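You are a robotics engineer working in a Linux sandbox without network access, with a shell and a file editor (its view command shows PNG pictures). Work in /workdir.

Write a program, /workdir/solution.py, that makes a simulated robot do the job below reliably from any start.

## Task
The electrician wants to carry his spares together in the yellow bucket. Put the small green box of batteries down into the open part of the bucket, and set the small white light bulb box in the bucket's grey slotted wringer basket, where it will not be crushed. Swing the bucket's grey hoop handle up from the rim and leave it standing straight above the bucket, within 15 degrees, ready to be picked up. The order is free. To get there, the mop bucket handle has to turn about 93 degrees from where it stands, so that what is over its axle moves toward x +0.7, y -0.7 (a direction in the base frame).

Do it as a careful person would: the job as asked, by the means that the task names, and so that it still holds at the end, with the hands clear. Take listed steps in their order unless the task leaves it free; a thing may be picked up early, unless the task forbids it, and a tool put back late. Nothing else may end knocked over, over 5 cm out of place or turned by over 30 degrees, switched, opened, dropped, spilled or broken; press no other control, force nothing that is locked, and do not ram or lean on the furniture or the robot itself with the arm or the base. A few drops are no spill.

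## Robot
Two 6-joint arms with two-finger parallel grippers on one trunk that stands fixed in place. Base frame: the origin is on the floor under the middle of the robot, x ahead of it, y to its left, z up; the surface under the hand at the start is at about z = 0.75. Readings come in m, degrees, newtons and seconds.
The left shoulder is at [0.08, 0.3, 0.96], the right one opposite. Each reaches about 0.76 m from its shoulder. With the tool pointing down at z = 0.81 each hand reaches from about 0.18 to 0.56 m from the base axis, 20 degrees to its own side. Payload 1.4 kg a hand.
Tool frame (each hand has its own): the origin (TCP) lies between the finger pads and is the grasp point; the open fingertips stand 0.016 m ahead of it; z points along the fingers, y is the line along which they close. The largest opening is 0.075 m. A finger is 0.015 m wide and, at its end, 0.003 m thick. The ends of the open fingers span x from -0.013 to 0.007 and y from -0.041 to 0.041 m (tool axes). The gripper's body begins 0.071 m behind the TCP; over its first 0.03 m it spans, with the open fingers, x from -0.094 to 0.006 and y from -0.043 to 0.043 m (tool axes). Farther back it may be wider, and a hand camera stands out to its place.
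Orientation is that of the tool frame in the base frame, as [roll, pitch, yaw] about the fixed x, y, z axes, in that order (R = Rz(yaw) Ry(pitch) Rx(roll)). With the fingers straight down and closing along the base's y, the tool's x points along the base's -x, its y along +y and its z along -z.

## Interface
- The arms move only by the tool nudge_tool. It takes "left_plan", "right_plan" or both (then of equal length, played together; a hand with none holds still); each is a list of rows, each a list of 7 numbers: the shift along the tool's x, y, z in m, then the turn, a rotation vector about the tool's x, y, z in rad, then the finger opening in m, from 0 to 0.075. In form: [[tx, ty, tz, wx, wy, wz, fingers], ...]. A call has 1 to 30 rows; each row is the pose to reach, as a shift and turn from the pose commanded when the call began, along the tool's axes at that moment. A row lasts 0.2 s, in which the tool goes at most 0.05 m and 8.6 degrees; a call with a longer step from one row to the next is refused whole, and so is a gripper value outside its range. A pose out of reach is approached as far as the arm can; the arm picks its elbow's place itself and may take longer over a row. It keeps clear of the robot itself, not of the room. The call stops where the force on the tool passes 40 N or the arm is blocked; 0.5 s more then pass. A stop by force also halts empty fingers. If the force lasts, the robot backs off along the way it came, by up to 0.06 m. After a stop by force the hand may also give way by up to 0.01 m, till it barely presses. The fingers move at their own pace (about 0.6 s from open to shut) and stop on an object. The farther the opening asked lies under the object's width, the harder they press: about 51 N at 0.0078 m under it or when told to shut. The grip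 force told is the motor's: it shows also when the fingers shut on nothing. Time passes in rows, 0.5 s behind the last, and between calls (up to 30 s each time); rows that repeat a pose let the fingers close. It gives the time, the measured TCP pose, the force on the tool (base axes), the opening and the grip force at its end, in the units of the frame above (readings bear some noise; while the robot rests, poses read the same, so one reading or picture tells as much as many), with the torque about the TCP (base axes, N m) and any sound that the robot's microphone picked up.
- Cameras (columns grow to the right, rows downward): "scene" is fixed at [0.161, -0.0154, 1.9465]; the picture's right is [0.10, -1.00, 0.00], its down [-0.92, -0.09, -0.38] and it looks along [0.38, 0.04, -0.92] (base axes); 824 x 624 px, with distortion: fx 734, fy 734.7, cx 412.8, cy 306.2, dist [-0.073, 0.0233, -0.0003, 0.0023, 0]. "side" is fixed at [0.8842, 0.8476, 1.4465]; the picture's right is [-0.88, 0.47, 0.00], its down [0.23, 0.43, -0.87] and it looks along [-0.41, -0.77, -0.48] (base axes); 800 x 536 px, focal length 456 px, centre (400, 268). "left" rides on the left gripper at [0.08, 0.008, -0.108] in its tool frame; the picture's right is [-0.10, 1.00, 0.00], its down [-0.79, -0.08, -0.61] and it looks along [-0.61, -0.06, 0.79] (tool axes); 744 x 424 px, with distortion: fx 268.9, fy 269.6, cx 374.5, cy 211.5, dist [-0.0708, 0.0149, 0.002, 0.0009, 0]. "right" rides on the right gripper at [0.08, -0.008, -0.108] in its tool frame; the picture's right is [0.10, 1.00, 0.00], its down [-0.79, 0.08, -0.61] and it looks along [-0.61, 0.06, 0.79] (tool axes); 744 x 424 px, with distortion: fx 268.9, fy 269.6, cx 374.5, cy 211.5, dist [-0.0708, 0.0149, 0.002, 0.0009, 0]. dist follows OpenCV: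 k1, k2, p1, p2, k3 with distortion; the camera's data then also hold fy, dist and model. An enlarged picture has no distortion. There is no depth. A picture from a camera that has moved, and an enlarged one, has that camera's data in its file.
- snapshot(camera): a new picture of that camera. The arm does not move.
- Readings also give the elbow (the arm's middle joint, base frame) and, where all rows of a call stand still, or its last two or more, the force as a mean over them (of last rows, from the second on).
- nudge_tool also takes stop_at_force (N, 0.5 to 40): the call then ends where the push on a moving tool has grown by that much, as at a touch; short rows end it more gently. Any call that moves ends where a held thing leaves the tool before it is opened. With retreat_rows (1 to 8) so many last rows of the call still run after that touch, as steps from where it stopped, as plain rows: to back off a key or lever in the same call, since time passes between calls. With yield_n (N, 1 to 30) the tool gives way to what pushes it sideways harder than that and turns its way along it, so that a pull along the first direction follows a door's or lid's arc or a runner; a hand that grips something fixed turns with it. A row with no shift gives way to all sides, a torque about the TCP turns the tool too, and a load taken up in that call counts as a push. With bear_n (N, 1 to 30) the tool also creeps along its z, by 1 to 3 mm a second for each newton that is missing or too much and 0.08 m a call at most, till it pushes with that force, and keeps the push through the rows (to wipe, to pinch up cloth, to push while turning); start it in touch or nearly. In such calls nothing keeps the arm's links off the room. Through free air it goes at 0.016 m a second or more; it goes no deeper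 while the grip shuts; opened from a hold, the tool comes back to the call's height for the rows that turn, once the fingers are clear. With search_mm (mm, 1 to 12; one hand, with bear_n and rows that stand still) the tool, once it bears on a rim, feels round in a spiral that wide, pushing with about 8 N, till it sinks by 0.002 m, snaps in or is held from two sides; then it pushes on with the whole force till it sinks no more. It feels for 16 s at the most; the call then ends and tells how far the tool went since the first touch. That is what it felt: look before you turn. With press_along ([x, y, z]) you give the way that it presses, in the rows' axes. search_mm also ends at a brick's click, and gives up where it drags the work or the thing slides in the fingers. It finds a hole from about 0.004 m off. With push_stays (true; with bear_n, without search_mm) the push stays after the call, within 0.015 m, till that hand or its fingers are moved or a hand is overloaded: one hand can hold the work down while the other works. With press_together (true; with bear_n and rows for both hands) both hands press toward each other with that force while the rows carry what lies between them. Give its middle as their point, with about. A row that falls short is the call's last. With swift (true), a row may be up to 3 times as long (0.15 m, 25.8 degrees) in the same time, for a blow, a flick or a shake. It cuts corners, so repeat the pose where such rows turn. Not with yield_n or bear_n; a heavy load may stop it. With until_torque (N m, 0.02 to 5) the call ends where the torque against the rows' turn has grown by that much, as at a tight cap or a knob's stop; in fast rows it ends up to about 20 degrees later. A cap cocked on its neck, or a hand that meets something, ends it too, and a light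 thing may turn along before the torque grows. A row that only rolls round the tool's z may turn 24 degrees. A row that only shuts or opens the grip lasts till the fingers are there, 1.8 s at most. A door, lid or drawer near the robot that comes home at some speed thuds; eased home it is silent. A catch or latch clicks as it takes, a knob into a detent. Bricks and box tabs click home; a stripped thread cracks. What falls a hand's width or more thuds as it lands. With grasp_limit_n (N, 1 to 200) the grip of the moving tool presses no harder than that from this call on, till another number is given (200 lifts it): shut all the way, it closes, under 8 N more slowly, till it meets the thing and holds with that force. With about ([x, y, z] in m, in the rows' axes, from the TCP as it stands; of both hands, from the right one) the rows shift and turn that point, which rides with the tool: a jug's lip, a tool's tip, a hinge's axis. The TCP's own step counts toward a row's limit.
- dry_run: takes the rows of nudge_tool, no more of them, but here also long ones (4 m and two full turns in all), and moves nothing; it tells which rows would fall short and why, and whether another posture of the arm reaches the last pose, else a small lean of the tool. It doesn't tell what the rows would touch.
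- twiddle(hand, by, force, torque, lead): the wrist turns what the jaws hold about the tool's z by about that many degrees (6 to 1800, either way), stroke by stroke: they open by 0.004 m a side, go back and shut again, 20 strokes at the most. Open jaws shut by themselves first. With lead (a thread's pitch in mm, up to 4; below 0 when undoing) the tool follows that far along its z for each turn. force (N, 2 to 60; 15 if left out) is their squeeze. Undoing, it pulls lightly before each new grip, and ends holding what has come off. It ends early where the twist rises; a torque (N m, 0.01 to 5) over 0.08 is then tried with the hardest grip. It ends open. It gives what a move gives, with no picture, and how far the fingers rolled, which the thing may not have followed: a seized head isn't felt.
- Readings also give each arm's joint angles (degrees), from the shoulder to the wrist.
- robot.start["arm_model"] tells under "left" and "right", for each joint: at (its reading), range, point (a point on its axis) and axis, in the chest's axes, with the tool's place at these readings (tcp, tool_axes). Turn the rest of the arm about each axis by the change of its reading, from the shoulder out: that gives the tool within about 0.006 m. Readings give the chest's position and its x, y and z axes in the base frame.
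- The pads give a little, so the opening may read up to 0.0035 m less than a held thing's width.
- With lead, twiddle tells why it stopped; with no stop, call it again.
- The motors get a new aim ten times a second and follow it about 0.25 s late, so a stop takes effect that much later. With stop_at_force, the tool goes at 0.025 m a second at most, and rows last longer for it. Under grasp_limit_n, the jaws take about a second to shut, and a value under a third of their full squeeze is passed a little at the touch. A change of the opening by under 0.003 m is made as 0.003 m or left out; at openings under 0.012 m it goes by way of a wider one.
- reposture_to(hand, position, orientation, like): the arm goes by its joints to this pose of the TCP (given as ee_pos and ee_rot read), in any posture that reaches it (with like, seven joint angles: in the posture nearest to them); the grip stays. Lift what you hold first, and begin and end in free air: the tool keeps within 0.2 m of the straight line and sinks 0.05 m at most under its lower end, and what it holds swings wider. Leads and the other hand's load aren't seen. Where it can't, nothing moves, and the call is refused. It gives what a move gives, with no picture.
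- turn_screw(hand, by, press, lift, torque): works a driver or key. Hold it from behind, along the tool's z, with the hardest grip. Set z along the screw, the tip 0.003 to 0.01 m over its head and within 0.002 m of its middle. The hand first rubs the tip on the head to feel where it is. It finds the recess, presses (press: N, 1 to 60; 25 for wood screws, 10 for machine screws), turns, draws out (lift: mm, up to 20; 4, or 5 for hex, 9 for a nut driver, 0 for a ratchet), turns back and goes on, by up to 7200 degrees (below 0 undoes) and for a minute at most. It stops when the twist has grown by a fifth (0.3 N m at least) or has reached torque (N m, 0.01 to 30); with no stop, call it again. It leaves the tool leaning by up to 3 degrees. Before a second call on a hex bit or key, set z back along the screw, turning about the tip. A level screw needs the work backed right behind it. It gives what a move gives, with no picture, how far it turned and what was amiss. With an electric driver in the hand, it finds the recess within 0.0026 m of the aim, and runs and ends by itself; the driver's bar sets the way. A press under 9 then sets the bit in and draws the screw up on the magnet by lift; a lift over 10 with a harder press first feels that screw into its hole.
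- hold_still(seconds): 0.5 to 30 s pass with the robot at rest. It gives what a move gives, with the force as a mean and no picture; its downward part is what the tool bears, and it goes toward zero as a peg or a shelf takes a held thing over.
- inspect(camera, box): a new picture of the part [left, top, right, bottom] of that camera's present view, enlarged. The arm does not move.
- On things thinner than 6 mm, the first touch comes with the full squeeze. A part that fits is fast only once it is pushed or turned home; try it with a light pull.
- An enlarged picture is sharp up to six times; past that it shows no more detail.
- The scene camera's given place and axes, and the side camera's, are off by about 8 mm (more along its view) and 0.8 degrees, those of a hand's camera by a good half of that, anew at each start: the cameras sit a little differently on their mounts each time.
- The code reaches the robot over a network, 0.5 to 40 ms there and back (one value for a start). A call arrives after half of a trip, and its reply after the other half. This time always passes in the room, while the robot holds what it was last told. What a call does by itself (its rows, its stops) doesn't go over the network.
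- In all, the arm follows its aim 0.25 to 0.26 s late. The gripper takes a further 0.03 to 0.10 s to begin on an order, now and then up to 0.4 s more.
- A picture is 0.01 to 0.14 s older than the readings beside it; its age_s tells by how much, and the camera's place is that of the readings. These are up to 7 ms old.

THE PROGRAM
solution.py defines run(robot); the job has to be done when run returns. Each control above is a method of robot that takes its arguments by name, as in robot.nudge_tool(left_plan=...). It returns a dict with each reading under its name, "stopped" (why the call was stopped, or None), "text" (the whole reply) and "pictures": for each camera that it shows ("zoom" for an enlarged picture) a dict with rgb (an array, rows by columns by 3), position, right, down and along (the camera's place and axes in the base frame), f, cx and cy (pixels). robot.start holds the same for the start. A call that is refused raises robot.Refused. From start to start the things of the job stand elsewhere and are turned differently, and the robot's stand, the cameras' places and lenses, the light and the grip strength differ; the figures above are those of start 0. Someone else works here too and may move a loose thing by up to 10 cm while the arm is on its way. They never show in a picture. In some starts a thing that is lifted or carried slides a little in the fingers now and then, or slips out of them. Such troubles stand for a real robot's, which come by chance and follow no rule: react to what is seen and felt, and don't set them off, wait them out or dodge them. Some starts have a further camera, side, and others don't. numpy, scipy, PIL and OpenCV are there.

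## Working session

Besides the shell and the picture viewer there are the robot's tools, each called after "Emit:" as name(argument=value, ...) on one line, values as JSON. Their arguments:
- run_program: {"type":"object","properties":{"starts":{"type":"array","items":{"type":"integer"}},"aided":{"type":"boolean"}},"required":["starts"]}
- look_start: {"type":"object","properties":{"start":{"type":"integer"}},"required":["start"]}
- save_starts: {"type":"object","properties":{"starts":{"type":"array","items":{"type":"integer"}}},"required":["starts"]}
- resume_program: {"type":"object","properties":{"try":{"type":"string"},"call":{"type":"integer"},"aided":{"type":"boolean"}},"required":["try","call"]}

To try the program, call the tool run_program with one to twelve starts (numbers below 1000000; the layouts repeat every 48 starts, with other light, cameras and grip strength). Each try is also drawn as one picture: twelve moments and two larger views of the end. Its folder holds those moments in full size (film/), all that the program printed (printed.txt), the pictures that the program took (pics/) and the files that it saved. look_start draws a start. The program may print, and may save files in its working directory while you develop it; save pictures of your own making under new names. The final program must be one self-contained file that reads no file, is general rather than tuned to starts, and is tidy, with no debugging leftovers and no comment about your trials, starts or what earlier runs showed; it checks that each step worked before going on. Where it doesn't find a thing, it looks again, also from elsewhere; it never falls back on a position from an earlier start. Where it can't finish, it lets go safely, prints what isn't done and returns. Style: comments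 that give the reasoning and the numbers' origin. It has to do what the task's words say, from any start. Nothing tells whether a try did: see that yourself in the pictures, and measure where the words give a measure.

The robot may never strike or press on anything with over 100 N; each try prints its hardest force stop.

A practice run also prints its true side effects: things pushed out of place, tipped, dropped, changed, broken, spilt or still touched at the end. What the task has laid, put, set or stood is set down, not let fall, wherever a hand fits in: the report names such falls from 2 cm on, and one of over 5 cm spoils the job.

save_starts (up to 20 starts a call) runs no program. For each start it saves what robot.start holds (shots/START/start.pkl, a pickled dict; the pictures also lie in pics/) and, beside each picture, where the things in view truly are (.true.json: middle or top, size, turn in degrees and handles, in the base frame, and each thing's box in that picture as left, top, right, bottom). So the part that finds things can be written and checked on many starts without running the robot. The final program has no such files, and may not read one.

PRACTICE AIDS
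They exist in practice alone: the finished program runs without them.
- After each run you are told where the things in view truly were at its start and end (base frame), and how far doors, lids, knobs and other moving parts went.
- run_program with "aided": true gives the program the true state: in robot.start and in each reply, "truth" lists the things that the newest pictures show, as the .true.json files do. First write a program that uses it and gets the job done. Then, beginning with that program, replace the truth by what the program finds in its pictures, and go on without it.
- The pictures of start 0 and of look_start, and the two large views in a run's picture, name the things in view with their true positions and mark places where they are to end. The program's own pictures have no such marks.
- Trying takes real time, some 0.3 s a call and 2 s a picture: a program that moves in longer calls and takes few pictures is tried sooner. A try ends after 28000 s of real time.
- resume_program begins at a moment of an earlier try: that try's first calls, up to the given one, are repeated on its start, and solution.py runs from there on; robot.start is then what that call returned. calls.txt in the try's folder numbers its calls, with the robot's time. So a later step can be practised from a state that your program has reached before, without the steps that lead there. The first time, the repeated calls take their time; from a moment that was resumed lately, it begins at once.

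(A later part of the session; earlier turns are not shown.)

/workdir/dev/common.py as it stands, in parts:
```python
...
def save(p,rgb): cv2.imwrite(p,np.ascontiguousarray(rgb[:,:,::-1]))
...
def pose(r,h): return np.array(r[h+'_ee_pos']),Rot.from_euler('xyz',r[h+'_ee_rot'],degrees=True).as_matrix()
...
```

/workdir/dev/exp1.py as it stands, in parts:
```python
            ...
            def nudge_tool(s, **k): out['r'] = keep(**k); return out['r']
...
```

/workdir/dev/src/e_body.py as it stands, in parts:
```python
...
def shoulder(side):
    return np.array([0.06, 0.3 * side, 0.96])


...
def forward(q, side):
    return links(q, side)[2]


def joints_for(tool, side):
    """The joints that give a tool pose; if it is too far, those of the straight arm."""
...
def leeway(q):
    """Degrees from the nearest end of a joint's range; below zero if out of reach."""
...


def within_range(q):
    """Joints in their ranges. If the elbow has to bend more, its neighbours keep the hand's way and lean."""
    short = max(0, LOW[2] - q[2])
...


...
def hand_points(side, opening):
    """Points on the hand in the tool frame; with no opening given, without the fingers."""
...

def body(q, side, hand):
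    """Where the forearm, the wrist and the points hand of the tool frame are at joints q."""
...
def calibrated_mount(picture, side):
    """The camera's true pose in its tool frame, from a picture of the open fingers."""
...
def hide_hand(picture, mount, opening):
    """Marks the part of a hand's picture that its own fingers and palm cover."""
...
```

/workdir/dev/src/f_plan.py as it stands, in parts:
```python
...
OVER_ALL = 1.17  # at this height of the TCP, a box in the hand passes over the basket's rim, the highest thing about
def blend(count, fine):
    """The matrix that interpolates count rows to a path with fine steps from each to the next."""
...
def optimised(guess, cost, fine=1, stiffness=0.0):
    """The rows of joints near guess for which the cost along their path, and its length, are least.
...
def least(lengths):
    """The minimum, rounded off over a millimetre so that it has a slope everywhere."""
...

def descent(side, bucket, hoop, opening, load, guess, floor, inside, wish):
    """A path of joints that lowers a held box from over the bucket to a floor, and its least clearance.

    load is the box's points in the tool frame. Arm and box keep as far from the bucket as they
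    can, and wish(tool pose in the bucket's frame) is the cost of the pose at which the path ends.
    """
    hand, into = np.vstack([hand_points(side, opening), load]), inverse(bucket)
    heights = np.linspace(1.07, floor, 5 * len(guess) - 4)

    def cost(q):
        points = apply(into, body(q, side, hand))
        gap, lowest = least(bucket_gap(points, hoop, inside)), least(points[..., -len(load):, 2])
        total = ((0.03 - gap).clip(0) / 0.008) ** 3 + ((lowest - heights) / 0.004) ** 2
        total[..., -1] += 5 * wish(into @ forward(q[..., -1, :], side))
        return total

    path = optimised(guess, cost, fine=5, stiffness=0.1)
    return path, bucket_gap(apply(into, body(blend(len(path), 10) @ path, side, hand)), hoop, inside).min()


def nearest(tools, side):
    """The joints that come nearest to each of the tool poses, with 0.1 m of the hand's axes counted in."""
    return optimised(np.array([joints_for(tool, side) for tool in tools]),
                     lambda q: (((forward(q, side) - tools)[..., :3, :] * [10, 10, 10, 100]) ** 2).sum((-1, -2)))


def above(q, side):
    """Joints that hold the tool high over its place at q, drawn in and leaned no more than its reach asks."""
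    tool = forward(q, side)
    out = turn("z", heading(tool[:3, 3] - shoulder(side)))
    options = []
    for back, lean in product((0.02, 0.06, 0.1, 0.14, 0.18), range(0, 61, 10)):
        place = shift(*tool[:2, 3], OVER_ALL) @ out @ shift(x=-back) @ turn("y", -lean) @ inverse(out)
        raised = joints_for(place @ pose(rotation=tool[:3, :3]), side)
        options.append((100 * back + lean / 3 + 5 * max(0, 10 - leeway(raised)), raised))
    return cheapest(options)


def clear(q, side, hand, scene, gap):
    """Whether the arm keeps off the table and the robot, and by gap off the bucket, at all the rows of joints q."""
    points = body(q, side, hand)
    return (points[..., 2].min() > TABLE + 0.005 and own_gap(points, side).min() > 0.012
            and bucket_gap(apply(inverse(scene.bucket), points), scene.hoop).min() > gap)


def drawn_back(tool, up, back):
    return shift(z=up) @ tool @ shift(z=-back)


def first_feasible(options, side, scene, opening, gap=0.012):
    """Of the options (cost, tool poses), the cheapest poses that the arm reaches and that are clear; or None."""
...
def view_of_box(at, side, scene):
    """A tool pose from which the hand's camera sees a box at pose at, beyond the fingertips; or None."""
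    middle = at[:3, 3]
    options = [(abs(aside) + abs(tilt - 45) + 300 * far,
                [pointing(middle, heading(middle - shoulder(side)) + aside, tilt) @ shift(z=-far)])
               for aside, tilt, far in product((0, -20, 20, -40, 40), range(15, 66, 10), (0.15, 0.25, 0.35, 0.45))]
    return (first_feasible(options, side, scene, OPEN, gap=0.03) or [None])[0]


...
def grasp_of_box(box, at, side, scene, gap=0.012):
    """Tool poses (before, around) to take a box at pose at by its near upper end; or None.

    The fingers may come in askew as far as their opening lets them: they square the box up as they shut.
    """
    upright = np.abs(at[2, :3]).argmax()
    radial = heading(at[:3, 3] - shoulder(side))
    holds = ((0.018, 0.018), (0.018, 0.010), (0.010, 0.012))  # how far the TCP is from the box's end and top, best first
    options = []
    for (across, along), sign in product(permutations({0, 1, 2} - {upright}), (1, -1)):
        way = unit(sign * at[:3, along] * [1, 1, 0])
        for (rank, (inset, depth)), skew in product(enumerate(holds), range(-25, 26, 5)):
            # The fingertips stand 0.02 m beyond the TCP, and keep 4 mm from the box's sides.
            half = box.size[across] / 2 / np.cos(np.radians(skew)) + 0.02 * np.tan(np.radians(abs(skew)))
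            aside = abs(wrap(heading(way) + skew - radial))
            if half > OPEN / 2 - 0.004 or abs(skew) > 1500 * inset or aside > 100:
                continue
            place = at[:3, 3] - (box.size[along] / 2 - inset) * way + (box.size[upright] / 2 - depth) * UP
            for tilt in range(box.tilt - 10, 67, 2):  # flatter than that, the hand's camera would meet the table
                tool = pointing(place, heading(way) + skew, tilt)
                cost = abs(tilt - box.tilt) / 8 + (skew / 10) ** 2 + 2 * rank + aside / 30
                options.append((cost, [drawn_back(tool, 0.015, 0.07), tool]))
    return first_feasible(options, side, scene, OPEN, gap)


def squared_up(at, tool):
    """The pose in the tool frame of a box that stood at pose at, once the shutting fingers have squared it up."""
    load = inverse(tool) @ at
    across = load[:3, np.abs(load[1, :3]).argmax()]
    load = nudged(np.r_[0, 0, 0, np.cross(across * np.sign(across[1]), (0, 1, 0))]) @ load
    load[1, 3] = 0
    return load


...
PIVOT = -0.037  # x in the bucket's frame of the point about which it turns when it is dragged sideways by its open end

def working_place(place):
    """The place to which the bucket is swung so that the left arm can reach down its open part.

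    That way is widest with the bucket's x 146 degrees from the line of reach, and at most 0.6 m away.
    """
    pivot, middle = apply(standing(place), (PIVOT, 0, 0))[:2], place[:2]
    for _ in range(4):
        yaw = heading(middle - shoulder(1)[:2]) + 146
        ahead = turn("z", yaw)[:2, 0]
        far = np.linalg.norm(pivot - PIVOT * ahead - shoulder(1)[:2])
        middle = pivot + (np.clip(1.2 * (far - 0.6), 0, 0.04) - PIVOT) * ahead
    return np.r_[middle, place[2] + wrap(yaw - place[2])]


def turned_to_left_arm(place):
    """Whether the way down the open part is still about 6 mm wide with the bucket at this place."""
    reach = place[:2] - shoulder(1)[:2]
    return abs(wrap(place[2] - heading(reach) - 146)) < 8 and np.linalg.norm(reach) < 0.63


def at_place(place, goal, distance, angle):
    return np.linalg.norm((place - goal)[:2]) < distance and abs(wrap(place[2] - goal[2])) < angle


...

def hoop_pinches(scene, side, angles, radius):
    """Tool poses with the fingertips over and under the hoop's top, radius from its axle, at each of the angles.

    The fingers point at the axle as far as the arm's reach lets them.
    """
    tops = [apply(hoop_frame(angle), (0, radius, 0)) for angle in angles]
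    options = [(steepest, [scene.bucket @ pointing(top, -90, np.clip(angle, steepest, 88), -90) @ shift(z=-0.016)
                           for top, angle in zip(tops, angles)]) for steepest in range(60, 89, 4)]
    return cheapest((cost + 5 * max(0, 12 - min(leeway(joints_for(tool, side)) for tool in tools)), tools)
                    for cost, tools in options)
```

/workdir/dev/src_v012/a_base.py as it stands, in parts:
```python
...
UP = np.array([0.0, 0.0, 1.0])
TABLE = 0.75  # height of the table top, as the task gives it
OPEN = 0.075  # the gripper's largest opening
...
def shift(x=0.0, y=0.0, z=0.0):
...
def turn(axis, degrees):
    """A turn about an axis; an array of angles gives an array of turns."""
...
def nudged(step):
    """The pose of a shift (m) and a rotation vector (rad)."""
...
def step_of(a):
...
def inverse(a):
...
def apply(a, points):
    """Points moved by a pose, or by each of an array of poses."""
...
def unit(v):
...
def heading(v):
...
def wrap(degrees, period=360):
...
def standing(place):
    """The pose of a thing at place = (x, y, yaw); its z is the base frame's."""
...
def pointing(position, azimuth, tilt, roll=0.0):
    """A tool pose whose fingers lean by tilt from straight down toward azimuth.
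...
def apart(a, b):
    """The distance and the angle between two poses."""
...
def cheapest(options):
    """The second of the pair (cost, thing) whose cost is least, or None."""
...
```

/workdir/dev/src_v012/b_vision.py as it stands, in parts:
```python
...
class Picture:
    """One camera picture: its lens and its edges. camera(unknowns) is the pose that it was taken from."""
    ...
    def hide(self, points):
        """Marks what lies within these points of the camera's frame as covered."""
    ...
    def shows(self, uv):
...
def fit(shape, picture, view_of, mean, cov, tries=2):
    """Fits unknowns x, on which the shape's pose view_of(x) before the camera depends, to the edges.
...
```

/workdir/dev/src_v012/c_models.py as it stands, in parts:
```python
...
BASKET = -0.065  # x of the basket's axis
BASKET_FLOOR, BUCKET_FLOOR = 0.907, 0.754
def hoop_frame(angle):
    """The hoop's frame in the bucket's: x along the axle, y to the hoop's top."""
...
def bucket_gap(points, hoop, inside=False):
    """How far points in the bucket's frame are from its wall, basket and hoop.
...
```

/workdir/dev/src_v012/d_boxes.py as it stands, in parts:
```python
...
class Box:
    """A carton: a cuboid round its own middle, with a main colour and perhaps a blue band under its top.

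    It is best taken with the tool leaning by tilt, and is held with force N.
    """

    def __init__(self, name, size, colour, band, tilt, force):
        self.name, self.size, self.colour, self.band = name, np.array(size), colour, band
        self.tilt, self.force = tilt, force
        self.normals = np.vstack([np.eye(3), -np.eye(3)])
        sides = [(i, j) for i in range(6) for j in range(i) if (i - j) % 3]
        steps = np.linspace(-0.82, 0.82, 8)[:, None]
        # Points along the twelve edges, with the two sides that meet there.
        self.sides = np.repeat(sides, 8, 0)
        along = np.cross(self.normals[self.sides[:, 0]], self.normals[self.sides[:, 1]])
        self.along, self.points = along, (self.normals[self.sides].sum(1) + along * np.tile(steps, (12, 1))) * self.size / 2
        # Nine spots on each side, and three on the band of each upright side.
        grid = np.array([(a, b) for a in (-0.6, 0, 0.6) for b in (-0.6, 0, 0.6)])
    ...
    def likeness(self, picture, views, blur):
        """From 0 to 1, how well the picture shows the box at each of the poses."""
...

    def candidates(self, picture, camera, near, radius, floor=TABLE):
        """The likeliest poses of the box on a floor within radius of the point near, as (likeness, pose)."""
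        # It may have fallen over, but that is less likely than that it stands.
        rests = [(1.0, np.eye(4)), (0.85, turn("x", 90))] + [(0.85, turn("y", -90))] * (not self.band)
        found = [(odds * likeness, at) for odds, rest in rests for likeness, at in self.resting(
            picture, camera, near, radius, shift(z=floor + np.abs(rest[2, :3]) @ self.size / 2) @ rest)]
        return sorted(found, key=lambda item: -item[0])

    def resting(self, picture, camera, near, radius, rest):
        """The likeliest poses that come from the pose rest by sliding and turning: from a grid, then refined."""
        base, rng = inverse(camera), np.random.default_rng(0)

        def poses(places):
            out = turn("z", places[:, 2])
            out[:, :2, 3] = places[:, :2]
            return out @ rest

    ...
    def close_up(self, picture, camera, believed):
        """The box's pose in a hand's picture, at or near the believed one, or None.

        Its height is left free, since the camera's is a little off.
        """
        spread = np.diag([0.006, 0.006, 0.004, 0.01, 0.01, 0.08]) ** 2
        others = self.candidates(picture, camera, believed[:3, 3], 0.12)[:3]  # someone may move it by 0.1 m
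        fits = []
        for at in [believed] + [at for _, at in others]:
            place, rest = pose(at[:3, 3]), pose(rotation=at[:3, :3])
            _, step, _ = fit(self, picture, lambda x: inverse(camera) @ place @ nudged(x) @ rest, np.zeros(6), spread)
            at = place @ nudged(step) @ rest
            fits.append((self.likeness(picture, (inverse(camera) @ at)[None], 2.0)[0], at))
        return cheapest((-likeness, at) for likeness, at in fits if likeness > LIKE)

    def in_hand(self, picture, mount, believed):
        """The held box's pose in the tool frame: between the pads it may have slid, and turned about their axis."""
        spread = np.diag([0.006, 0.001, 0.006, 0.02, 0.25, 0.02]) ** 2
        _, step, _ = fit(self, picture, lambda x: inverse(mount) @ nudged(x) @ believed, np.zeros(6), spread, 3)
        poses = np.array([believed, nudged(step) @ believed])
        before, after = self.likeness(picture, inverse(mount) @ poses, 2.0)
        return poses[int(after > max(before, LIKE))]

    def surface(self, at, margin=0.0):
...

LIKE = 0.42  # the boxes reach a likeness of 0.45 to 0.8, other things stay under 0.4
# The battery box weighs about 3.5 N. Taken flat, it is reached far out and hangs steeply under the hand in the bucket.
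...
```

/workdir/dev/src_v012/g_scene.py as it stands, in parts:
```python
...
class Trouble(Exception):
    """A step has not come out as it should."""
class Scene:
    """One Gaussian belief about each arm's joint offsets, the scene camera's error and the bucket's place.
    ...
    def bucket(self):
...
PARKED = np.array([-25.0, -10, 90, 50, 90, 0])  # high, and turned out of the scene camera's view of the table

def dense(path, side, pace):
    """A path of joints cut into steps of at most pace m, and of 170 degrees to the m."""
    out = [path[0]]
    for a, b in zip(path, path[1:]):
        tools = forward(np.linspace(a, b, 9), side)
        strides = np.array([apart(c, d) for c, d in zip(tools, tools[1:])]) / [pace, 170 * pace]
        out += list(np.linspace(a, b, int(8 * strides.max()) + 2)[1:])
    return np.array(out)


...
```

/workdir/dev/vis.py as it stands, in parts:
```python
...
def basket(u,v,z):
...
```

```bash
cd /workdir/dev; cat > ed.py <<'E'
def sub(f,a,b):
    s=open('/workdir/dev/src/'+f).read(); assert s.count(a)==1,(f,a,s.count(a)); open('/workdir/dev/src/'+f,'w').write(s.replace(a,b))
def between(f,a,z,b):
    "replace from a up to (not including) z; z=None: to the end"
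    s=open('/workdir/dev/src/'+f).read(); assert s.count(a)==1,(f,a,s.count(a)); i=s.index(a); j=len(s) if z is None else s.index(z,i+1); open('/workdir/dev/src/'+f,'w').write(s[:i]+b+s[j:])
E
python - <<'E'
from ed import *
between('g_scene.py','def dense(path',None,'''def strides(path, side):
    """The length of each step of a path of joints. 170 degrees of the tool, or 300 of a joint, count as a metre."""
    tools = forward(path, side)
    cosine = ((tools[1:, :3, :3] * tools[:-1, :3, :3]).sum((1, 2)) - 1) / 2
    return np.maximum.reduce([np.linalg.norm(np.diff(tools[:, :3, 3], axis=0), axis=1),
                              np.degrees(np.arccos(cosine.clip(-1, 1))) / 170, np.abs(np.diff(path, axis=0)).max(1) / 300])


def paced(path, side, pace):
    """Rows along a path of joints at pace m a row. Three rows to start and to stop keep the soft joints from swinging."""
    fine = blend(len(path), 20) @ path
    along = np.r_[0, strides(fine, side).cumsum()]
    rows = np.arange(int(along[-1] / pace) + 4) + 0.5
    speed = np.minimum(3, np.minimum(rows, rows[::-1]))
    return np.stack([np.interp(speed.cumsum() / speed.sum() * along[-1], along, q) for q in fine.T], 1)


class Arm:
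    """Moves one arm by its true joints, making up for its offsets, its friction and its sag."""
    # Both are measured from how far the joints stay behind their aims: moving freely, and bearing a known weight.
    FRICTION = np.array([0.2, 0.7, 0.45, 0.35, 0.4, 0.35])  # degrees
    SOFTNESS = np.array([0.3, 0.3, 0.85, 3.3, 3.3, 3.3])  # degrees for each N m

    def __init__(self, robot, name, scene):
        self.robot, self.name, self.scene, self.side = robot, name, scene, 1 if name == "left" else -1
        self.mount = calibrated_mount(Picture(robot.start["pictures"][name]), self.side)
        self.opening = OPEN
        self.widths = None  # the range of openings in which the fingers hold what they have gripped
        self.box, self.load = None, None  # the box in the hand, and its pose in the tool frame
        self.weight = self.borne = 0.0  # N that the next move is to bear up, and that the last one did
        self.way_in = []  # joints by which the hand came into a narrow place, and by which it has to leave
        self.take(robot.start)
        self.aim, self.lead = self.read, np.zeros(6)

    def take(self, reply):
        rotation = Rotation.from_euler("xyz", reply[f"{self.name}_ee_rot"], degrees=True).as_matrix()
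        self.read = joints_for(pose(reply[f"{self.name}_ee_pos"], rotation), self.side)
        self.width = reply[f"{self.name}_grip_width"]

    @property
    def joints(self):
        return self.read + self.scene[self.name]

    @property
    def tool(self):
        return forward(self.joints, self.side)

    @property
    def hand(self):
        """Points on the hand and on the box in it, in the tool frame."""
        return np.vstack([hand_points(self.side, self.width)] + ([self.box.surface(self.load)] if self.box else []))

    def look(self):
        """A picture from the hand. It also shows how a held box lies in the fingers now."""
        data = self.robot.snapshot(camera=self.name)["pictures"][self.name]
        read, part = self.read, Scene.PARTS[self.name]
        picture = Picture(data, lambda x: forward(read + x[part], self.side) @ self.mount)
        hide_hand(picture, self.mount, self.width)
        if self.box:
            self.load = self.box.in_hand(picture, self.mount, self.load)
            picture.hide(self.box.surface(inverse(self.mount) @ self.load, 0.002))
        return picture

    def send(self, aims, **options):
        """Plays rows of joint aims; raises Trouble if the arm is stopped or loses what it holds."""
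        path = np.vstack([self.aim, aims])
        # A row may be 0.05 m and 8.6 degrees, and a call may have 30 rows.
        aims = np.vstack([np.linspace(a, b, int(far / 0.047) + 2)[1:]
                          for a, b, far in zip(path, path[1:], strides(path, self.side))])
        for part in np.split(aims, range(30, len(aims), 30)):
            back = inverse(forward(self.aim, self.side))
            rows = [[*map(float, step_of(back @ tool)), float(self.opening)] for tool in forward(part, self.side)]
            reply = self.robot.nudge_tool(**{f"{self.name}_plan": rows}, **options)
            self.take(reply)
            self.aim, short = part[-1], "out of reach" in reply["text"]
            if reply["stopped"] or short:
                self.aim, self.lead, self.borne = self.read, np.zeros(6), 0.0  # the robot has given up that aim
            if self.widths and not self.widths[0] < self.width < self.widths[1]:
                self.widths, self.box, self.weight = None, None, 0.0
                raise Trouble(f"the {self.name} hand lost its hold")
            if reply["stopped"] or short:
                raise Trouble(f"the {self.name} arm was stopped: {reply['stopped'] or 'out of reach'}")

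    def follow(self, path, pace, free=True):
        """Moves along a path of joints at pace m a row.

        The aims lead each joint by its friction and by its sag under the weight in the hand. After a
        move through free air, the height that is missing corrects that weight.
        """
        rows, aims, before = paced(np.vstack([self.joints, path]), self.side, pace), [], self.joints
        for k, q in enumerate(rows):
            self.lead = np.clip(self.lead + 8 * (q - before), -self.FRICTION, self.FRICTION)
            heights = forward(np.vstack([q, q + np.degrees(1e-4) * np.eye(6)]), self.side)[:, 2, 3]
            torques = np.interp(k, (-1, 3), (self.borne, self.weight)) * (heights[1:] - heights[0]) / 1e-4
            aims.append(within_range(q - self.scene[self.name] + self.lead + self.SOFTNESS * torques))
            before = q
        self.borne = self.weight
        self.send(aims)
        if free:
            # The hand sinks by up to 8 mm for each N, so this makes up for about half of what is missing.
            self.weight += 70 * np.clip(heights[0] - self.tool[2, 3], -0.008, 0.008)

    def line(self, *targets, pace=0.02, free=True):
        """Moves the tool straight to each of the poses in turn."""
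        path, start = [], self.tool
        for target in targets:
            count, step = int(apart(start, target)[0] / 0.02) + 1, step_of(inverse(start) @ target)
            path += [joints_for(start @ nudged(step * (k + 1) / count), self.side) for k in range(count)]
            start = target
        self.follow(path, pace, free)

    def reach(self, target, within=0.004, pace=0.02):
        """Moves straight to a pose and trims what is left; tells by how much it is off in the end."""
        for _ in range(3):
            self.line(target, pace=pace)
            off = apart(self.tool, target)[0]
            if off < within or off > 0.015:  # so far off, the hand has met something
                break
        return off

    def withdraw(self):
        """Leaves a narrow place by the way it came."""
        while self.way_in:
            self.follow(self.way_in[::-1][:5], 0.02, free=False)
            del self.way_in[-5:]

    def travel(self, tool):
        """Goes to a pose of the tool: directly if that is near and clear, else above all that stands on the table."""
        self.withdraw()
        ends = [self.joints, joints_for(tool, self.side)]
        direct = apart(self.tool, tool)[0] < 0.2 and clear(np.linspace(*ends, 12), self.side, self.hand, self.scene, 0.012)
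        over = [above(q, self.side) for q in ends if not direct and forward(q, self.side)[2, 3] < OVER_ALL - 0.04]
        self.follow(over + ends[1:], 0.035 if self.box else 0.044)

    def park(self):
        if np.abs(self.joints - PARKED).max() > 8:
            self.travel(forward(PARKED, self.side))

    def relax(self):
        """Aims at where the arm is, so that it does not spring away when it lets go of what has held it back."""
        self.lead = np.zeros(6)
        self.send(np.linspace(self.aim, within_range(self.read), 4)[1:])

    def grip(self, force, narrowest, widest):
        """Shuts the fingers, and tells whether they hold a thing of the right width."""
        self.opening = 0.0
        self.send([self.aim], grasp_limit_n=force)
        if self.width >= widest:  # the gripper may start late, and still be on its way
            self.send([self.aim] * 3)
        self.widths = (narrowest, widest) if narrowest < self.width < widest else None
        return self.widths is not None

    def open(self, opening):
        self.widths, self.box, self.weight = None, None, 0.0
        if opening != self.opening:
            self.opening = min(opening, OPEN)
            self.send([self.aim])

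    def set_down(self, tool, opening):
        """Lets go of the box where it is believed to touch down: after aiming 6 mm lower, with its weight given up."""
        self.weight = 0.0
        self.line(shift(z=-0.006) @ tool, pace=0.005, free=False)
        self.open(opening)
''')

# ---- planning
between('f_plan.py','def descent(','def nearest(','''class Berth:
    """A place in the bucket's frame for the middle of a box's lower end, on a floor.

    The box may be off by give (x, y) and lean by lean degrees at little cost. The fingers open by slack to let go.
    """

    def __init__(self, spot, give, lean, slack, inside):
        self.spot, self.give, self.lean, self.slack, self.inside = np.array(spot), give, lean, slack, inside


# The middle of the basket's floor.
IN_BASKET = Berth((BASKET, 0, BASKET_FLOOR), give=(0.01, 0.01), lean=0, slack=0.016, inside=False)
# The middle of the open part, as near as the hand gets. The battery box comes down on its end, and from
# a lean of 37 degrees on it would topple.
IN_OPEN_PART = Berth((0.09, 0, BUCKET_FLOOR), give=(0.01, 0.025), lean=24, slack=0.007, inside=True)


def descent(arm, berth, guess):
    """A path of joints near the tool poses guess that lowers the arm's box to a berth, and its least clearance.

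    Arm and box keep as far from the bucket as they can.
    """
    side, scene, load = arm.side, arm.scene, arm.box.surface(arm.load)
    hand, into = np.vstack([hand_points(side, arm.width + berth.slack), load]), inverse(scene.bucket)
    heights = np.linspace(1.07, berth.spot[2], 5 * len(guess) - 4)
    upward = (guess[-1] @ arm.load)[2, :3]
    k = np.abs(upward).argmax()

    def cost(q):
        points = apply(into, body(q, side, hand))
        gap, lowest = least(bucket_gap(points, scene.hoop, berth.inside)), least(points[..., -len(load):, 2])
        total = ((0.03 - gap).clip(0) / 0.008) ** 3 + ((lowest - heights) / 0.004) ** 2
        end = into @ forward(q[..., -1, :], side) @ arm.load
        foot = end[..., :2, 3] - np.sign(upward[k]) * arm.box.size[k] / 2 * end[..., :2, k]
        askew = (np.linalg.norm(end[..., :2, k], axis=-1) - np.sin(np.radians(berth.lean))).clip(0)
        total[..., -1] += 5 * ((((foot - berth.spot[:2]) / berth.give) ** 2).sum(-1) + (askew / 0.07) ** 2)
        return total

    path = optimised(nearest(scene.bucket @ guess, side), cost, fine=5, stiffness=0.1)
    points = apply(into, body(blend(len(path), 10) @ path, side, hand))
    return path, bucket_gap(points, scene.hoop, berth.inside).min()


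''')
sub('f_plan.py','range(15, 66, 10), (0.15','range(5, 66, 10), (0.15')
between('f_plan.py','    holds = ((0.018, 0.018), (0.018, 0.010)','def squared_up','''    options = []
    for (across, along), sign in product(permutations({0, 1, 2} - {upright}), (1, -1)):
        way = unit(sign * at[:3, along] * [1, 1, 0])
        for (rank, (inset, depth)), skew in product(enumerate(box.holds), range(-25, 26, 5)):
            # The fingertips stand 0.02 m beyond the TCP, and keep 4 mm from the box's sides.
            half = box.size[across] / 2 / np.cos(np.radians(skew)) + 0.02 * np.tan(np.radians(abs(skew)))
            aside = abs(wrap(heading(way) + skew - radial))
            if half > OPEN / 2 - 0.004 or abs(skew) > 1500 * inset or aside > 100:
                continue
            place = at[:3, 3] - (box.size[along] / 2 - inset) * way + (box.size[upright] / 2 - depth) * UP
            for tilt in box.tilts:
                tool = pointing(place, heading(way) + skew, tilt)
                cost = abs(tilt - box.tilt) / 8 + (skew / 10) ** 2 + 2 * rank + aside / 30
                # Close to the shoulder there is no room behind the hand, so it comes from above.
                options += [(cost, [drawn_back(tool, 0.015, 0.07), tool]), (cost + 0.3, [drawn_back(tool, 0.06, 0.01), tool])]
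    return first_feasible(options, side, scene, OPEN, gap)


''')
between('f_plan.py','def working_place(','def at_place(','''def working_place(place):
    """The place to which the bucket is swung so that the left arm can reach down its open part.

    That way is widest with the bucket's x 140 degrees from the line of reach, and at most 0.575 m away.
    """
    pivot, middle = apply(standing(place), (PIVOT, 0, 0))[:2], place[:2]
    for _ in range(4):
        yaw = heading(middle - shoulder(1)[:2]) + 140
        ahead = turn("z", yaw)[:2, 0]
        far = np.linalg.norm(pivot - PIVOT * ahead - shoulder(1)[:2])
        middle = pivot + (np.clip(1.2 * (far - 0.575), 0, 0.05) - PIVOT) * ahead
    return np.r_[middle, place[2] + wrap(yaw - place[2])]


def turned_to_left_arm(place):
    """Whether the way down the open part is still about 6 mm wide with the bucket at this place."""
    reach = place[:2] - shoulder(1)[:2]
    return abs(wrap(place[2] - heading(reach) - 141)) < 7 and np.linalg.norm(reach) < 0.625


''')
between('f_plan.py','def hoop_pinches(',None,'''def along_hoop(scene, side, first, last, radius, opening=0.0):
    """Tool poses that lead the lower fingertip round the hoop's axle, at radius, from one angle to another.

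    The fingers lie over and under the hoop's top, and point at the axle as far as the arm's reach lets them.
    """
    angles = np.linspace(first, last, int(abs(first - last) / 8) + 2)
    tops = [apply(hoop_frame(angle), (0, radius, 0)) for angle in angles]
    options = [(steepest, [scene.bucket @ pointing(top, -90, np.clip(angle, steepest, 88), -90) @ shift(0, -opening / 2, -0.016)
                           for top, angle in zip(tops, angles)]) for steepest in range(60, 89, 4)]
    return cheapest((cost + 5 * max(0, 12 - min(leeway(joints_for(tool, side)) for tool in tools)), tools)
                    for cost, tools in options)
''')

# ---- boxes
sub('d_boxes.py','''    It is best taken with the tool leaning by tilt, and is held with force N.
    """

    def __init__(self, name, size, colour, band, tilt, force):
        self.name, self.size, self.colour, self.band = name, np.array(size), colour, band
        self.tilt, self.force = tilt, force
''','''    It is taken with the tool leaning by one of tilts, best by tilt, and held with force N. Each of the
    holds, best first, tells how far the TCP is from the box's near end and from its top.
    """

    def __init__(self, name, size, colour, band, weight, force, tilt, tilts, holds):
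        self.name, self.size, self.colour, self.band = name, np.array(size), colour, band
        self.weight, self.force, self.tilt, self.tilts, self.holds = weight, force, tilt, tilts, holds
        # The ways it may rest, with their odds: it may have fallen over, but more likely it stands.
        rests = [(1.0, np.eye(4)), (0.85, turn("x", 90))] + [(0.85, turn("y", -90))] * (not band)
        self.rests = [(odds, shift(z=TABLE + np.abs(rest[2, :3]) @ self.size / 2) @ rest) for odds, rest in rests]
''')
between('d_boxes.py','    def candidates(','    def resting(','''    def candidates(self, picture, camera, near, radius):
        """The likeliest poses of the box on the table within radius of the point near, as (likeness, pose)."""
        found = []
        for odds, rest in self.rests:
            found += [(odds * likeness, at) for likeness, at in self.resting(picture, camera, near, radius, rest)]
            if found and max(likeness for likeness, _ in found) > SURE:
                break
        return sorted(found, key=lambda item: -item[0])

''')
between('d_boxes.py','        others = self.candidates(picture, camera, believed','    def in_hand(','''
        def fitted(at):
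            place, rest = pose(at[:3, 3]), pose(rotation=at[:3, :3])
            _, step, _ = fit(self, picture, lambda x: inverse(camera) @ place @ nudged(x) @ rest, np.zeros(6), spread)
            at = place @ nudged(step) @ rest
            return self.likeness(picture, (inverse(camera) @ at)[None], 2.0)[0], at

        fits = [fitted(believed)]
        if fits[0][0] < SURE:  # someone may have moved it by 0.1 m
            fits += [fitted(at) for _, at in self.candidates(picture, camera, believed[:3, 3], 0.12)[:3]]
        return cheapest((-likeness, at) for likeness, at in fits if likeness > LIKE)

''')
between('d_boxes.py','LIKE = 0.42',None,'''LIKE, SURE = 0.42, 0.65  # the boxes reach a likeness of 0.45 to 0.8, other things seldom 0.4 and never 0.55
# The battery box is taken flat and near its end, so that it is reached far out and hangs steeply under the hand in the
# bucket. Flatter than 66 degrees, the hand's camera would meet the table. Its weight is what the arm's sag shows.
BATTERY = Box("battery box", (0.08, 0.04, 0.06), green, band=False, weight=3.5, force=20, tilt=60, tilts=range(50, 67, 2),
              holds=((0.012, 0.026), (0.012, 0.018), (0.018, 0.018), (0.014, 0.010)))
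# The bulb box is light and must not be crushed. At this tilt the arm can stand it upright in the basket.
BULB = Box("bulb box", (0.05, 0.05, 0.1), pale, band=True, weight=0.4, force=10, tilt=36, tilts=range(0, 67, 4),
           holds=((0.018, 0.018), (0.018, 0.010), (0.010, 0.012)))
''')
E
python - <<'E'
import sys; sys.path.insert(0,'/workdir/dev')
from common import *
s,t=load(0); print(t['battery box'],t['bulb box'])
E
ls ../runs/012_start0/pics | grep png | tr '\n' ' '; grep -nE "lower|open|measure" ../runs/012_start0/printed.txt | cut -c1-70 | head -50
```

```text
{'name': 'battery box', 'centre': [0.756, 0.342, 0.78], 'size': [0.08, 0.04, 0.06], 'yaw': 65.0, 'tilt': 0, 'foot_top_z': [0.75, 0.81], 'box': [206, 210, 263, 262]} {'name': 'bulb box', 'centre': [0.314, -0.151, 0.8], 'size': [0.05, 0.05, 0.1], 'yaw': 45.0, 'tilt': 0, 'foot_top_z': [0.75, 0.85], 'box': [476, 491, 531, 547]}
000_left.png 000_right.png 000_scene.png 000_side.png 004_scene.png 006_left.png 009_left.png 011_left.png 015_right.png 017_right.png 020_scene.png 021_scene.png 022_zoom.png 024_zoom.png 025_zoom.png 026_zoom.png 027_zoom.png 030_right.png 032_right.png 044_right.png 050_right.png 056_right.png 071_right.png 074_scene.png 075_scene.png 076_zoom.png 077_zoom.png 078_zoom.png 079_zoom.png 080_zoom.png 083_left.png 085_left.png 098_left.png 101_left.png 113_left.png 115_left.png 129_left.png 131_left.png 146_left.png 148_left.png 159_scene.png 162_left.png 173_scene.png 175_scene.png 180_scene.png 182_scene.png 183_zoom.png 184_zoom.png 185_zoom.png 186_zoom.png 187_zoom.png 189_left.png 191_left.png 201_left.png 205_left.png 208_left.png 238_left.png 241_scene.png 244_left.png 251_scene.png 253_scene.png 258_scene.png 259_scene.png 262_left.png 264_left.png 280_scene.png 281_scene.png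 284_left.png 286_left.png 303_scene.png 304_scene.png 307_left.png 310_left.png 5:   7.4 #3     measure_bucket True 0.92 [ 0.5789 -0.0167 45.408 ] tru
7:  11.9 #5    measure_bucket True 0.64 [ 0.5853 -0.0173 45.3928] true
9:  14.7 #7    measure_bucket True 0.88 [ 0.5861 -0.0233 45.2323] true
11:  17.1 #9    measure_bucket True 0.78 [ 0.586  -0.0231 45.5655] tru
14:  23.3 #12   measure_bucket True 0.73 [ 0.5778 -0.0296 44.2992] tru
16:  25.8 #14   measure_bucket True 0.83 [ 0.5755 -0.0313 43.6398] tru
20:  28.6 #16    measure_bucket True 0.92 [ 0.579  -0.0258 44.6132] tr
22:  28.6 #16    open 0.075
42:  57.3 #33   lower 
45:  61.8 #35    measure_bucket True 0.57 [ 0.5824 -0.0228 45.3435] tr
52:  67.6 #40    measure_bucket True 0.67 [ 0.5784 -0.0284 45.0107] tr
58:  72.7 #45    measure_bucket True 0.62 [ 0.5774 -0.0275 45.1265] tr
64:  79.7 #51    open 0.065
74:  89.3 #60    measure_bucket True 0.93 [ 0.5787 -0.0274 44.6704] tr
76:  89.3 #60    open 0.075
89: 105.5 #73     open 0.000
96: 114.5 #79    open 0.075
103: 122.7 #85     open 0.000
110: 131.5 #91    open 0.075
119: 140.8 #99     open 0.000
126: 149.8 #105   open 0.075
135: 158.8 #113    open 0.000
143: 168.6 #120   open 0.075
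150: 177.1 #126    open 0.000
159: 189.3 #133   measure_bucket True 0.93 [ 0.5794 -0.0275 44.7075] t
161: 192.2 #134   open 0.055
163: 195.7 #136   measure_bucket True 0.86 [ 0.5784 -0.0383 44.0384] t
172: 211.3 #145    measure_bucket True 0.94 [  0.5412  -0.0363 111.345
174: 213.4 #147    measure_bucket True 0.96 [  0.5401  -0.0254 112.285
176: 216.3 #149   open 0.055
180: 220.9 #152    measure_bucket True 0.94 [  0.5398  -0.0256 112.241
182: 223.7 #153   open 0.075
200: 243.9 #169  lower 
203: 249.8 #171   measure_bucket True 0.80 [  0.5385  -0.0313 112.048 
209: 254.2 #175   measure_bucket True 0.76 [  0.5384  -0.0307 112.0205
213: 257.3 #178   measure_bucket True 0.83 [  0.5372  -0.0311 112.3513
227: 276.3 #192   open 0.047
244: 294.5 #208   measure_bucket True 0.95 [  0.5392  -0.0264 112.2132
246: 297.8 #209   open 0.055
248: 300.9 #211   measure_bucket True 0.81 [  0.5409  -0.0274 112.2877
254: 314.2 #217    measure_bucket True 0.94 [ 0.5991 -0.0231 51.8478] 
256: 317.2 #219    measure_bucket True 0.91 [ 0.5807 -0.03   44.8087] 
258: 320.6 #221   open 0.055
262: 325.6 #224    measure_bucket True 0.93 [ 0.5819 -0.0298 44.6656] 
265: 325.6 #225   measure_bucket True 0.92 [ 0.5819 -0.0298 44.6612] t
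267: 330.9 #226  open 0.040
269: 336.0 #228  measure_bucket True 0.79 [ 0.5822 -0.0332 44.5619] tr
271: 337.8 #230  measure_bucket True 0.74 [ 0.5824 -0.0336 44.5657] tr
276: 349.8 #235  open 0.024
283: 359.9 #242  open 0.050
```

```bash
cd /workdir/dev; sed -n 76,160p ../runs/012_start0/printed.txt | cut -c1-190; python - <<'E'
from common import *
from PIL import Image
import numpy as np,glob
fs=['012_start0/pics/071_right','012_start0/pics/238_left']+[f[8:-4] for f in sorted(glob.glob('../runs/012_start18/pics/*_right.png'))[-1:]]
import pickle
L=pickle.load(open('../runs/012_start41/log.pkl','rb'))
print([(e['n'],e['args']) for e in L if e['name']=='snapshot' and 240<e['n']<265])
print(sorted(glob.glob('../runs/012_start18/pics/*_left.png')))
ims=[np.array(Image.open('../runs/'+f+'.png').convert('RGB')) for f in fs]
Image.fromarray(np.vstack([np.hstack(ims[:2]),np.hstack([ims[2],ims[2]*0])])).save('o.png')
E
```

```text
  89.3 #60    open 0.075
  89.3 #62    enlarged [0.7605 0.3409 0.78  ]: [(0.68, [0.76, 0.339, 0.78])]
  89.3 #63    enlarged [0.7656 0.3534 0.78  ]: [(0.67, [0.759, 0.339, 0.78])]
  89.3 #64    enlarged [0.7568 0.3393 0.79  ]: [(0.68, [0.759, 0.339, 0.78])]
  89.3 #65    enlarged [0.7659 0.3498 0.77  ]: [(0.69, [0.759, 0.339, 0.78])]
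  89.3 #66    enlarged [0.7803 0.3393 0.78  ]: [(0.67, [0.759, 0.339, 0.78])]
  98.3 #67    follow l err [-3.4 -4.4 -2.8] 0.5deg sag [ 2.  0. -7.] q [-3. 45. 72. 17. 90.  0.] F [3.8, 0.9, 1.8] w 0.0751
  98.3 #68    see_box [0.7672 0.3253 0.7786] yaw 64.4 up [0.01 0.01 1.  ] true ([0.756, 0.342, 0.78], 65.0, 0)
  98.3 #68    handle battery box
 101.3 #69     follow l err [2. 1. 4.] 0.3deg sag [ 4. -0. -5.] q [  8.  59.  59.  16. 113.  20.] F [-12.5, 2.3, 1.2] w 0.0751
 101.3 #70     see_box [0.7635 0.3257 0.7826] yaw 63.6 up [0.01 0.   1.  ] true ([0.756, 0.342, 0.78], 65.0, 0)
 103.7 #71     follow l err [ -2.1  -0.7 -10.5] 0.9deg sag [ 4. -1. 11.] q [  8.  58.  62.  15. 112.  21.] F [8.4, -1.8, -1.1] w 0.0751
 104.4 #72     follow l err [0.1 2.8 0.3] 0.2deg sag [ 4.  3. 11.] q [  8.  57.  62.  15. 112.  20.] F [-2.3, 0.4, -1.6] w 0.0751
 105.5 #73     open 0.000
 107.2 #74     follow l err [2.4 0.9 7.6] 0.6deg sag [-1.  1. -7.] q [  6.  70.  48.  15. 111.  19.] F [-13.3, 0.4, 1.5] w 0.0000
 107.9 #75     follow l err [ 1.2 -2.3 -0.1] 0.5deg sag [ -4.  -1. -11.] q [  7.  71.  49.  14. 111.  19.] F [4.4, 0.6, 1.0] w 0.0000
 110.8 #76     follow l err [-2.6  0.6 -8.5] 1.1deg sag [ 3.  2. 10.] q [  1.  69.  54.  10. 108.  15.] F [-1.2, -1.1, 0.3] w 0.0000
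 111.9 #77     follow l err [ 0.2 -1.4  0.6] 0.4deg sag [-2. -0.  7.] q [  2.  58.  64.  12. 108.  16.] F [11.2, 1.0, -2.2] w 0.0000
 113.2 #78     follow l err [-0.6  0.3 -0.1] 0.3deg sag [ 3. -1. 14.] q [  8.  57.  62.  15. 112.  20.] F [3.8, -0.8, -2.7] w 0.0000
 113.2 #78    handle False load 
 114.5 #79    open 0.075
 115.8 #80    follow l err [ 1.7  4.  -2.5] 0.2deg sag [-4. -0.  8.] q [-2. 48. 67. 19. 90. -0.] F [5.3, -0.4, 0.1] w 0.0751
 115.8 #81    see_box [0.7669 0.3274 0.7798] yaw 64.0 up [0.01 0.01 1.  ] true ([0.756, 0.342, 0.78], 65.0, 0)
 115.8 #81    handle battery box
 118.8 #82     follow l err [ 0.2 -3.   8.1] 0.6deg sag [ 2. -2. -3.] q [  8.  58.  60.  16. 112.  20.] F [-2.9, 1.5, 0.7] w 0.0751
 118.8 #83     see_box [0.764  0.326  0.7825] yaw 63.6 up [ 0.01 -0.    1.  ] true ([0.756, 0.342, 0.78], 65.0, 0)
 121.4 #84     follow l err [1.1 0.3 0.4] 0.6deg sag [-1.  1.  3.] q [  8.  58.  62.  14. 113.  20.] F [11.7, -2.3, -0.4] w 0.0751
 122.7 #85     open 0.000
 124.4 #86     follow l err [0.5 2.4 5.9] 0.4deg sag [-1. -1. -7.] q [  6.  70.  49.  14. 111.  19.] F [-12.8, 0.4, 2.6] w 0.0000
 125.1 #87     follow l err [ 1.1 -2.   0.2] 0.4deg sag [-2. -5. -7.] q [  6.  71.  48.  15. 111.  19.] F [-6.8, 1.1, 1.6] w 0.0000
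 128.0 #88     follow l err [-2.7 -1.6 -8.9] 0.9deg sag [ 3.  3. 11.] q [  1.  69.  54.  10. 108.  16.] F [-2.8, -0.5, 0.5] w 0.0000
 129.1 #89     follow l err [0.5 0.8 2.1] 0.3deg sag [-1. -2.  6.] q [  2.  58.  64.  11. 109.  16.] F [13.2, 0.4, -2.8] w 0.0000
 130.4 #90     follow l err [ 1.  -1.8  2.1] 0.5deg sag [ 2. -1. 11.] q [  8.  58.  60.  16. 113.  20.] F [-6.8, 3.2, -1.6] w 0.0000
 130.4 #90    handle False load 
 131.5 #91    open 0.075
 132.8 #92    follow l err [-2.5  2.  -7.6] 0.4deg sag [-2.  1.  7.] q [-2. 48. 69. 19. 90. -0.] F [8.7, -0.3, -0.8] w 0.0751
 132.8 #93    see_box [0.7688 0.3282 0.779 ] yaw 64.2 up [0.01 0.01 1.  ] true ([0.757, 0.343, 0.78], 64.0, 0)
 132.8 #93    handle battery box
 135.8 #94     follow l err [ 1.6 -3.3  9.8] 1.1deg sag [ 2. -0. -6.] q [  8.  58.  59.  16. 112.  20.] F [-12.1, 2.2, 0.2] w 0.0751
 135.8 #95     see_box [0.7639 0.3265 0.7821] yaw 63.5 up [0.01 0.   1.  ] true ([0.757, 0.343, 0.78], 64.0, 0)
 138.2 #96     follow l err [ 0.6 -0.1 -3.6] 0.5deg sag [-1.  1.  4.] q [  8.  58.  61.  15. 113.  21.] F [8.2, -1.0, -0.9] w 0.0751
 139.1 #97     follow l err [-1.6  2.3 -6.9] 0.8deg sag [ 1.  2. 10.] q [  8.  58.  62.  15. 112.  20.] F [-3.0, -0.1, -0.5] w 0.0751
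 139.8 #98     follow l err [ 0.3 -0.3 -1.4] 0.4deg sag [ 3. -2. 15.] q [  8.  58.  61.  15. 113.  20.] F [-0.5, 1.0, -2.5] w 0.0751
 140.8 #99     open 0.000
 142.6 #100    follow l err [ 1.6  2.7 10.8] 0.5deg sag [-2.  0. -8.] q [  6.  70.  48.  15. 111.  19.] F [-15.0, 1.2, 2.0] w 0.0000
 143.3 #101    follow l err [-0.1 -1.4 -0.1] 0.3deg sag [ -4.  -2. -11.] q [  6.  71.  49.  14. 111.  19.] F [2.8, 0.6, 1.5] w 0.0000
 146.2 #102    follow l err [-2.7 -0.  -9.1] 0.5deg sag [ 3.  2. 10.] q [  1.  69.  55.   9. 108.  16.] F [4.8, -0.2, -1.9] w 0.0000
 147.4 #103    follow l err [-1.2 -1.7 -0.1] 0.2deg sag [-0. -1.  8.] q [  2.  58.  65.  11. 109.  16.] F [-3.5, -0.3, -0.8] w 0.0000
 148.7 #104    follow l err [0.5 0.1 1.3] 0.1deg sag [ 1. -1.  1.] q [  8.  58.  61.  15. 113.  20.] F [-4.8, 2.3, -0.6] w 0.0000
 148.7 #104   handle False load 
 149.8 #105   open 0.075
 151.1 #106   follow l err [-0.8  1.5 -0.1] 0.2deg sag [-2.  1.  5.] q [-2. 48. 67. 20. 90. -0.] F [5.8, 0.4, -1.5] w 0.0751
 151.1 #107   see_box [0.7672 0.3281 0.78  ] yaw 63.8 up [0.01 0.   1.  ] true ([0.757, 0.343, 0.78], 64.0, 0)
 151.1 #107   handle battery box
 154.0 #108    follow l err [ 3.  -3.3  5.9] 1.2deg sag [ 1.  0. -4.] q [  8.  58.  60.  15. 112.  20.] F [-7.8, 0.9, 3.4] w 0.0751
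 154.0 #109    see_box [0.764  0.326  0.7827] yaw 63.5 up [ 0.01 -0.    1.  ] true ([0.757, 0.343, 0.78], 64.0, 0)
 156.3 #110    follow l err [-0.9  0.5 -4.7] 0.5deg sag [0. 0. 6.] q [  8.  58.  61.  15. 112.  20.] F [6.2, 0.2, -1.3] w 0.0751
 157.0 #111    follow l err [-0.5  1.1 -3.1] 0.3deg sag [ 1. -1. 10.] q [  8.  58.  62.  15. 113.  20.] F [6.7, -0.5, -1.4] w 0.0751
 157.7 #112    follow l err [-1.  -0.1 -0.5] 0.5deg sag [ 3. -3. 14.] q [  8.  58.  61.  16. 112.  20.] F [1.8, -0.7, -2.8] w 0.0751
 158.8 #113    open 0.000
 160.5 #114    follow l err [3.1 2.  6. ] 1.1deg sag [-1.  2. -5.] q [  6.  70.  48.  14. 112.  19.] F [-13.3, 2.0, 2.2] w 0.0000
 161.3 #115    follow l err [ 1.  -2.8  2.5] 0.5deg sag [-4. -1. -9.] q [  7.  71.  48.  14. 111.  19.] F [-14.0, 2.8, 2.8] w 0.0000
 162.2 #116    follow l err [-3.6  2.3 -5.7] 1.1deg sag [ -5.   5. -10.] q [  6.  71.  48.  15. 112.  19.] F [-8.9, 0.2, 3.2] w 0.0000
 165.1 #117    follow l err [-0.7  1.  -3.9] 0.3deg sag [3. 2. 9.] q [  1.  68.  55.   9. 108.  15.] F [13.4, -0.4, -3.4] w 0.0000
 166.2 #118    follow l err [ 0.3 -1.2  0.7] 0.2deg sag [-2. -1.  6.] q [  2.  57.  64.  11. 108.  16.] F [4.9, -0.3, -2.2] w 0.0000
 167.5 #119    follow l err [0.5 2.6 0.9] 0.3deg sag [-0. -4. -1.] q [  8.  57.  61.  15. 112.  20.] F [6.7, -1.5, -0.6] w 0.0000
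 167.5 #119   handle False load 
 168.6 #120   open 0.075
 170.1 #121   follow l err [0.9 2.7 1.6] 0.1deg sag [-2. -1.  7.] q [-3. 48. 67. 20. 90. -0.] F [-3.8, -0.5, -0.3] w 0.0751
 170.1 #122   see_box [0.7685 0.3309 0.7784] yaw 62.1 up [0.01 0.01 1.  ] true ([0.758, 0.345, 0.78], 63.0, 0)
 170.1 #122   handle battery box
 173.3 #123    follow l err [ 0.7 -1.7  7.3] 0.9deg sag [ 3. -3. -3.] q [  7.  58.  61.  15. 112.  20.] F [-8.9, 2.0, 1.0] w 0.0751
 173.3 #124    see_box [0.7711 0.3315 0.7818] yaw 62.5 up [ 0.01 -0.01  1.  ] true ([0.758, 0.345, 0.78], 63.0, 0)
 176.0 #125    follow l err [ 0.5  1.9 -0. ] 0.4deg sag [-1.  1. -6.] q [  7.  59.  58.  16. 112.  20.] F [-13.8, 1.2, 0.2] w 0.0751
 177.1 #126    open 0.000
 178.8 #127    follow l err [-2.3 -2.  -1.3] 0.7deg sag [ 1.  1. -6.] q [  6.  73.  43.  18. 112.  19.] F [-9.3, 0.7, 1.9] w 0.0000
 179.7 #128    follow l err [ 1.9 -1.3  0.6] 0.8deg sag [1. 2. 1.] q [  6.  73.  44.  15. 111.  19.] F [-1.9, -0.2, 1.0] w 0.0000
 182.6 #129    follow l err [-2.2 -0.2 -9.2] 0.9deg sag [ 4.  2. 12.] q [  1.  72.  49.  13. 107.  15.] F [3.6, -1.4, -3.4] w 0.0000
 183.7 #130    follow l err [ 2.6 -0.7  1.1] 0.1deg sag [-3. -1.  8.] q [  2.  61.  58.  15. 108.  16.] F [12.9, 0.6, -2.7] w 0.0000
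 185.0 #131    follow l err [-2.4 -1.7 -0.8] 0.1deg sag [-1.  1.  9.] q [  7.  59.  60.  15. 112.  20.] F [8.7, -1.4, -1.3] w 0.0000
 185.0 #131   handle False load 
 185.0 #131  find_bucket 
 189.3 #132   follow l err [-1.7 -0.3  2.3] 1.1deg sag [-4.  0. -0.] q [-25. -11.  91.  49.  90.  -0.] F [3.9, 0.2, 4.6] w 0.0000
 189.3 #133   measure_bucket True 0.93 [ 0.5794 -0.0275 44.7075] true ([0.577, -0.024], 45.0, 0, 93.0) L [ 0.9 -0.5 -0.1 -0.7 -2.1 -5.7] R [-1.5  1.  -0.3  4.6  0.   2.7]
 189.3 #133  swing [ 0.5794 -0.0275 44.7075] -> [  0.539   -0.0193 112.3115]
[(259, {'camera': 'left'}), (261, {'camera': 'scene'}), (264, {'camera': 'left'})]
['../runs/012_start18/pics/000_left.png', '../runs/012_start18/pics/006_left.png', '../runs/012_start18/pics/009_left.png', '../runs/012_start18/pics/011_left.png', '../runs/012_start18/pics/097_left.png', '../runs/012_start18/pics/103_left.png', '../runs/012_start18/pics/129_left.png', '../runs/012_start18/pics/132_left.png', '../runs/012_start18/pics/140_left.png', '../runs/012_start18/pics/142_left.png', '../runs/012_start18/pics/152_left.png', '../runs/012_start18/pics/156_left.png', '../runs/012_start18/pics/160_left.png', '../runs/012_start18/pics/182_left.png', '../runs/012_start18/pics/189_left.png', '../runs/012_start18/pics/193_left.png', '../runs/012_start18/pics/199_left.png', '../runs/012_start18/pics/236_left.png', '../runs/012_start18/pics/242_left.png', '../runs/012_start18/pics/260_left.png', '../runs/012_start18/pics/263_left.png', '../runs/012_start18/pics/286_left.png', '../runs/012_start18/pics/289_left.png', '../runs/012_start18/pics/313_left.png', '../runs/012_start18/pics/316_left.png']
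```

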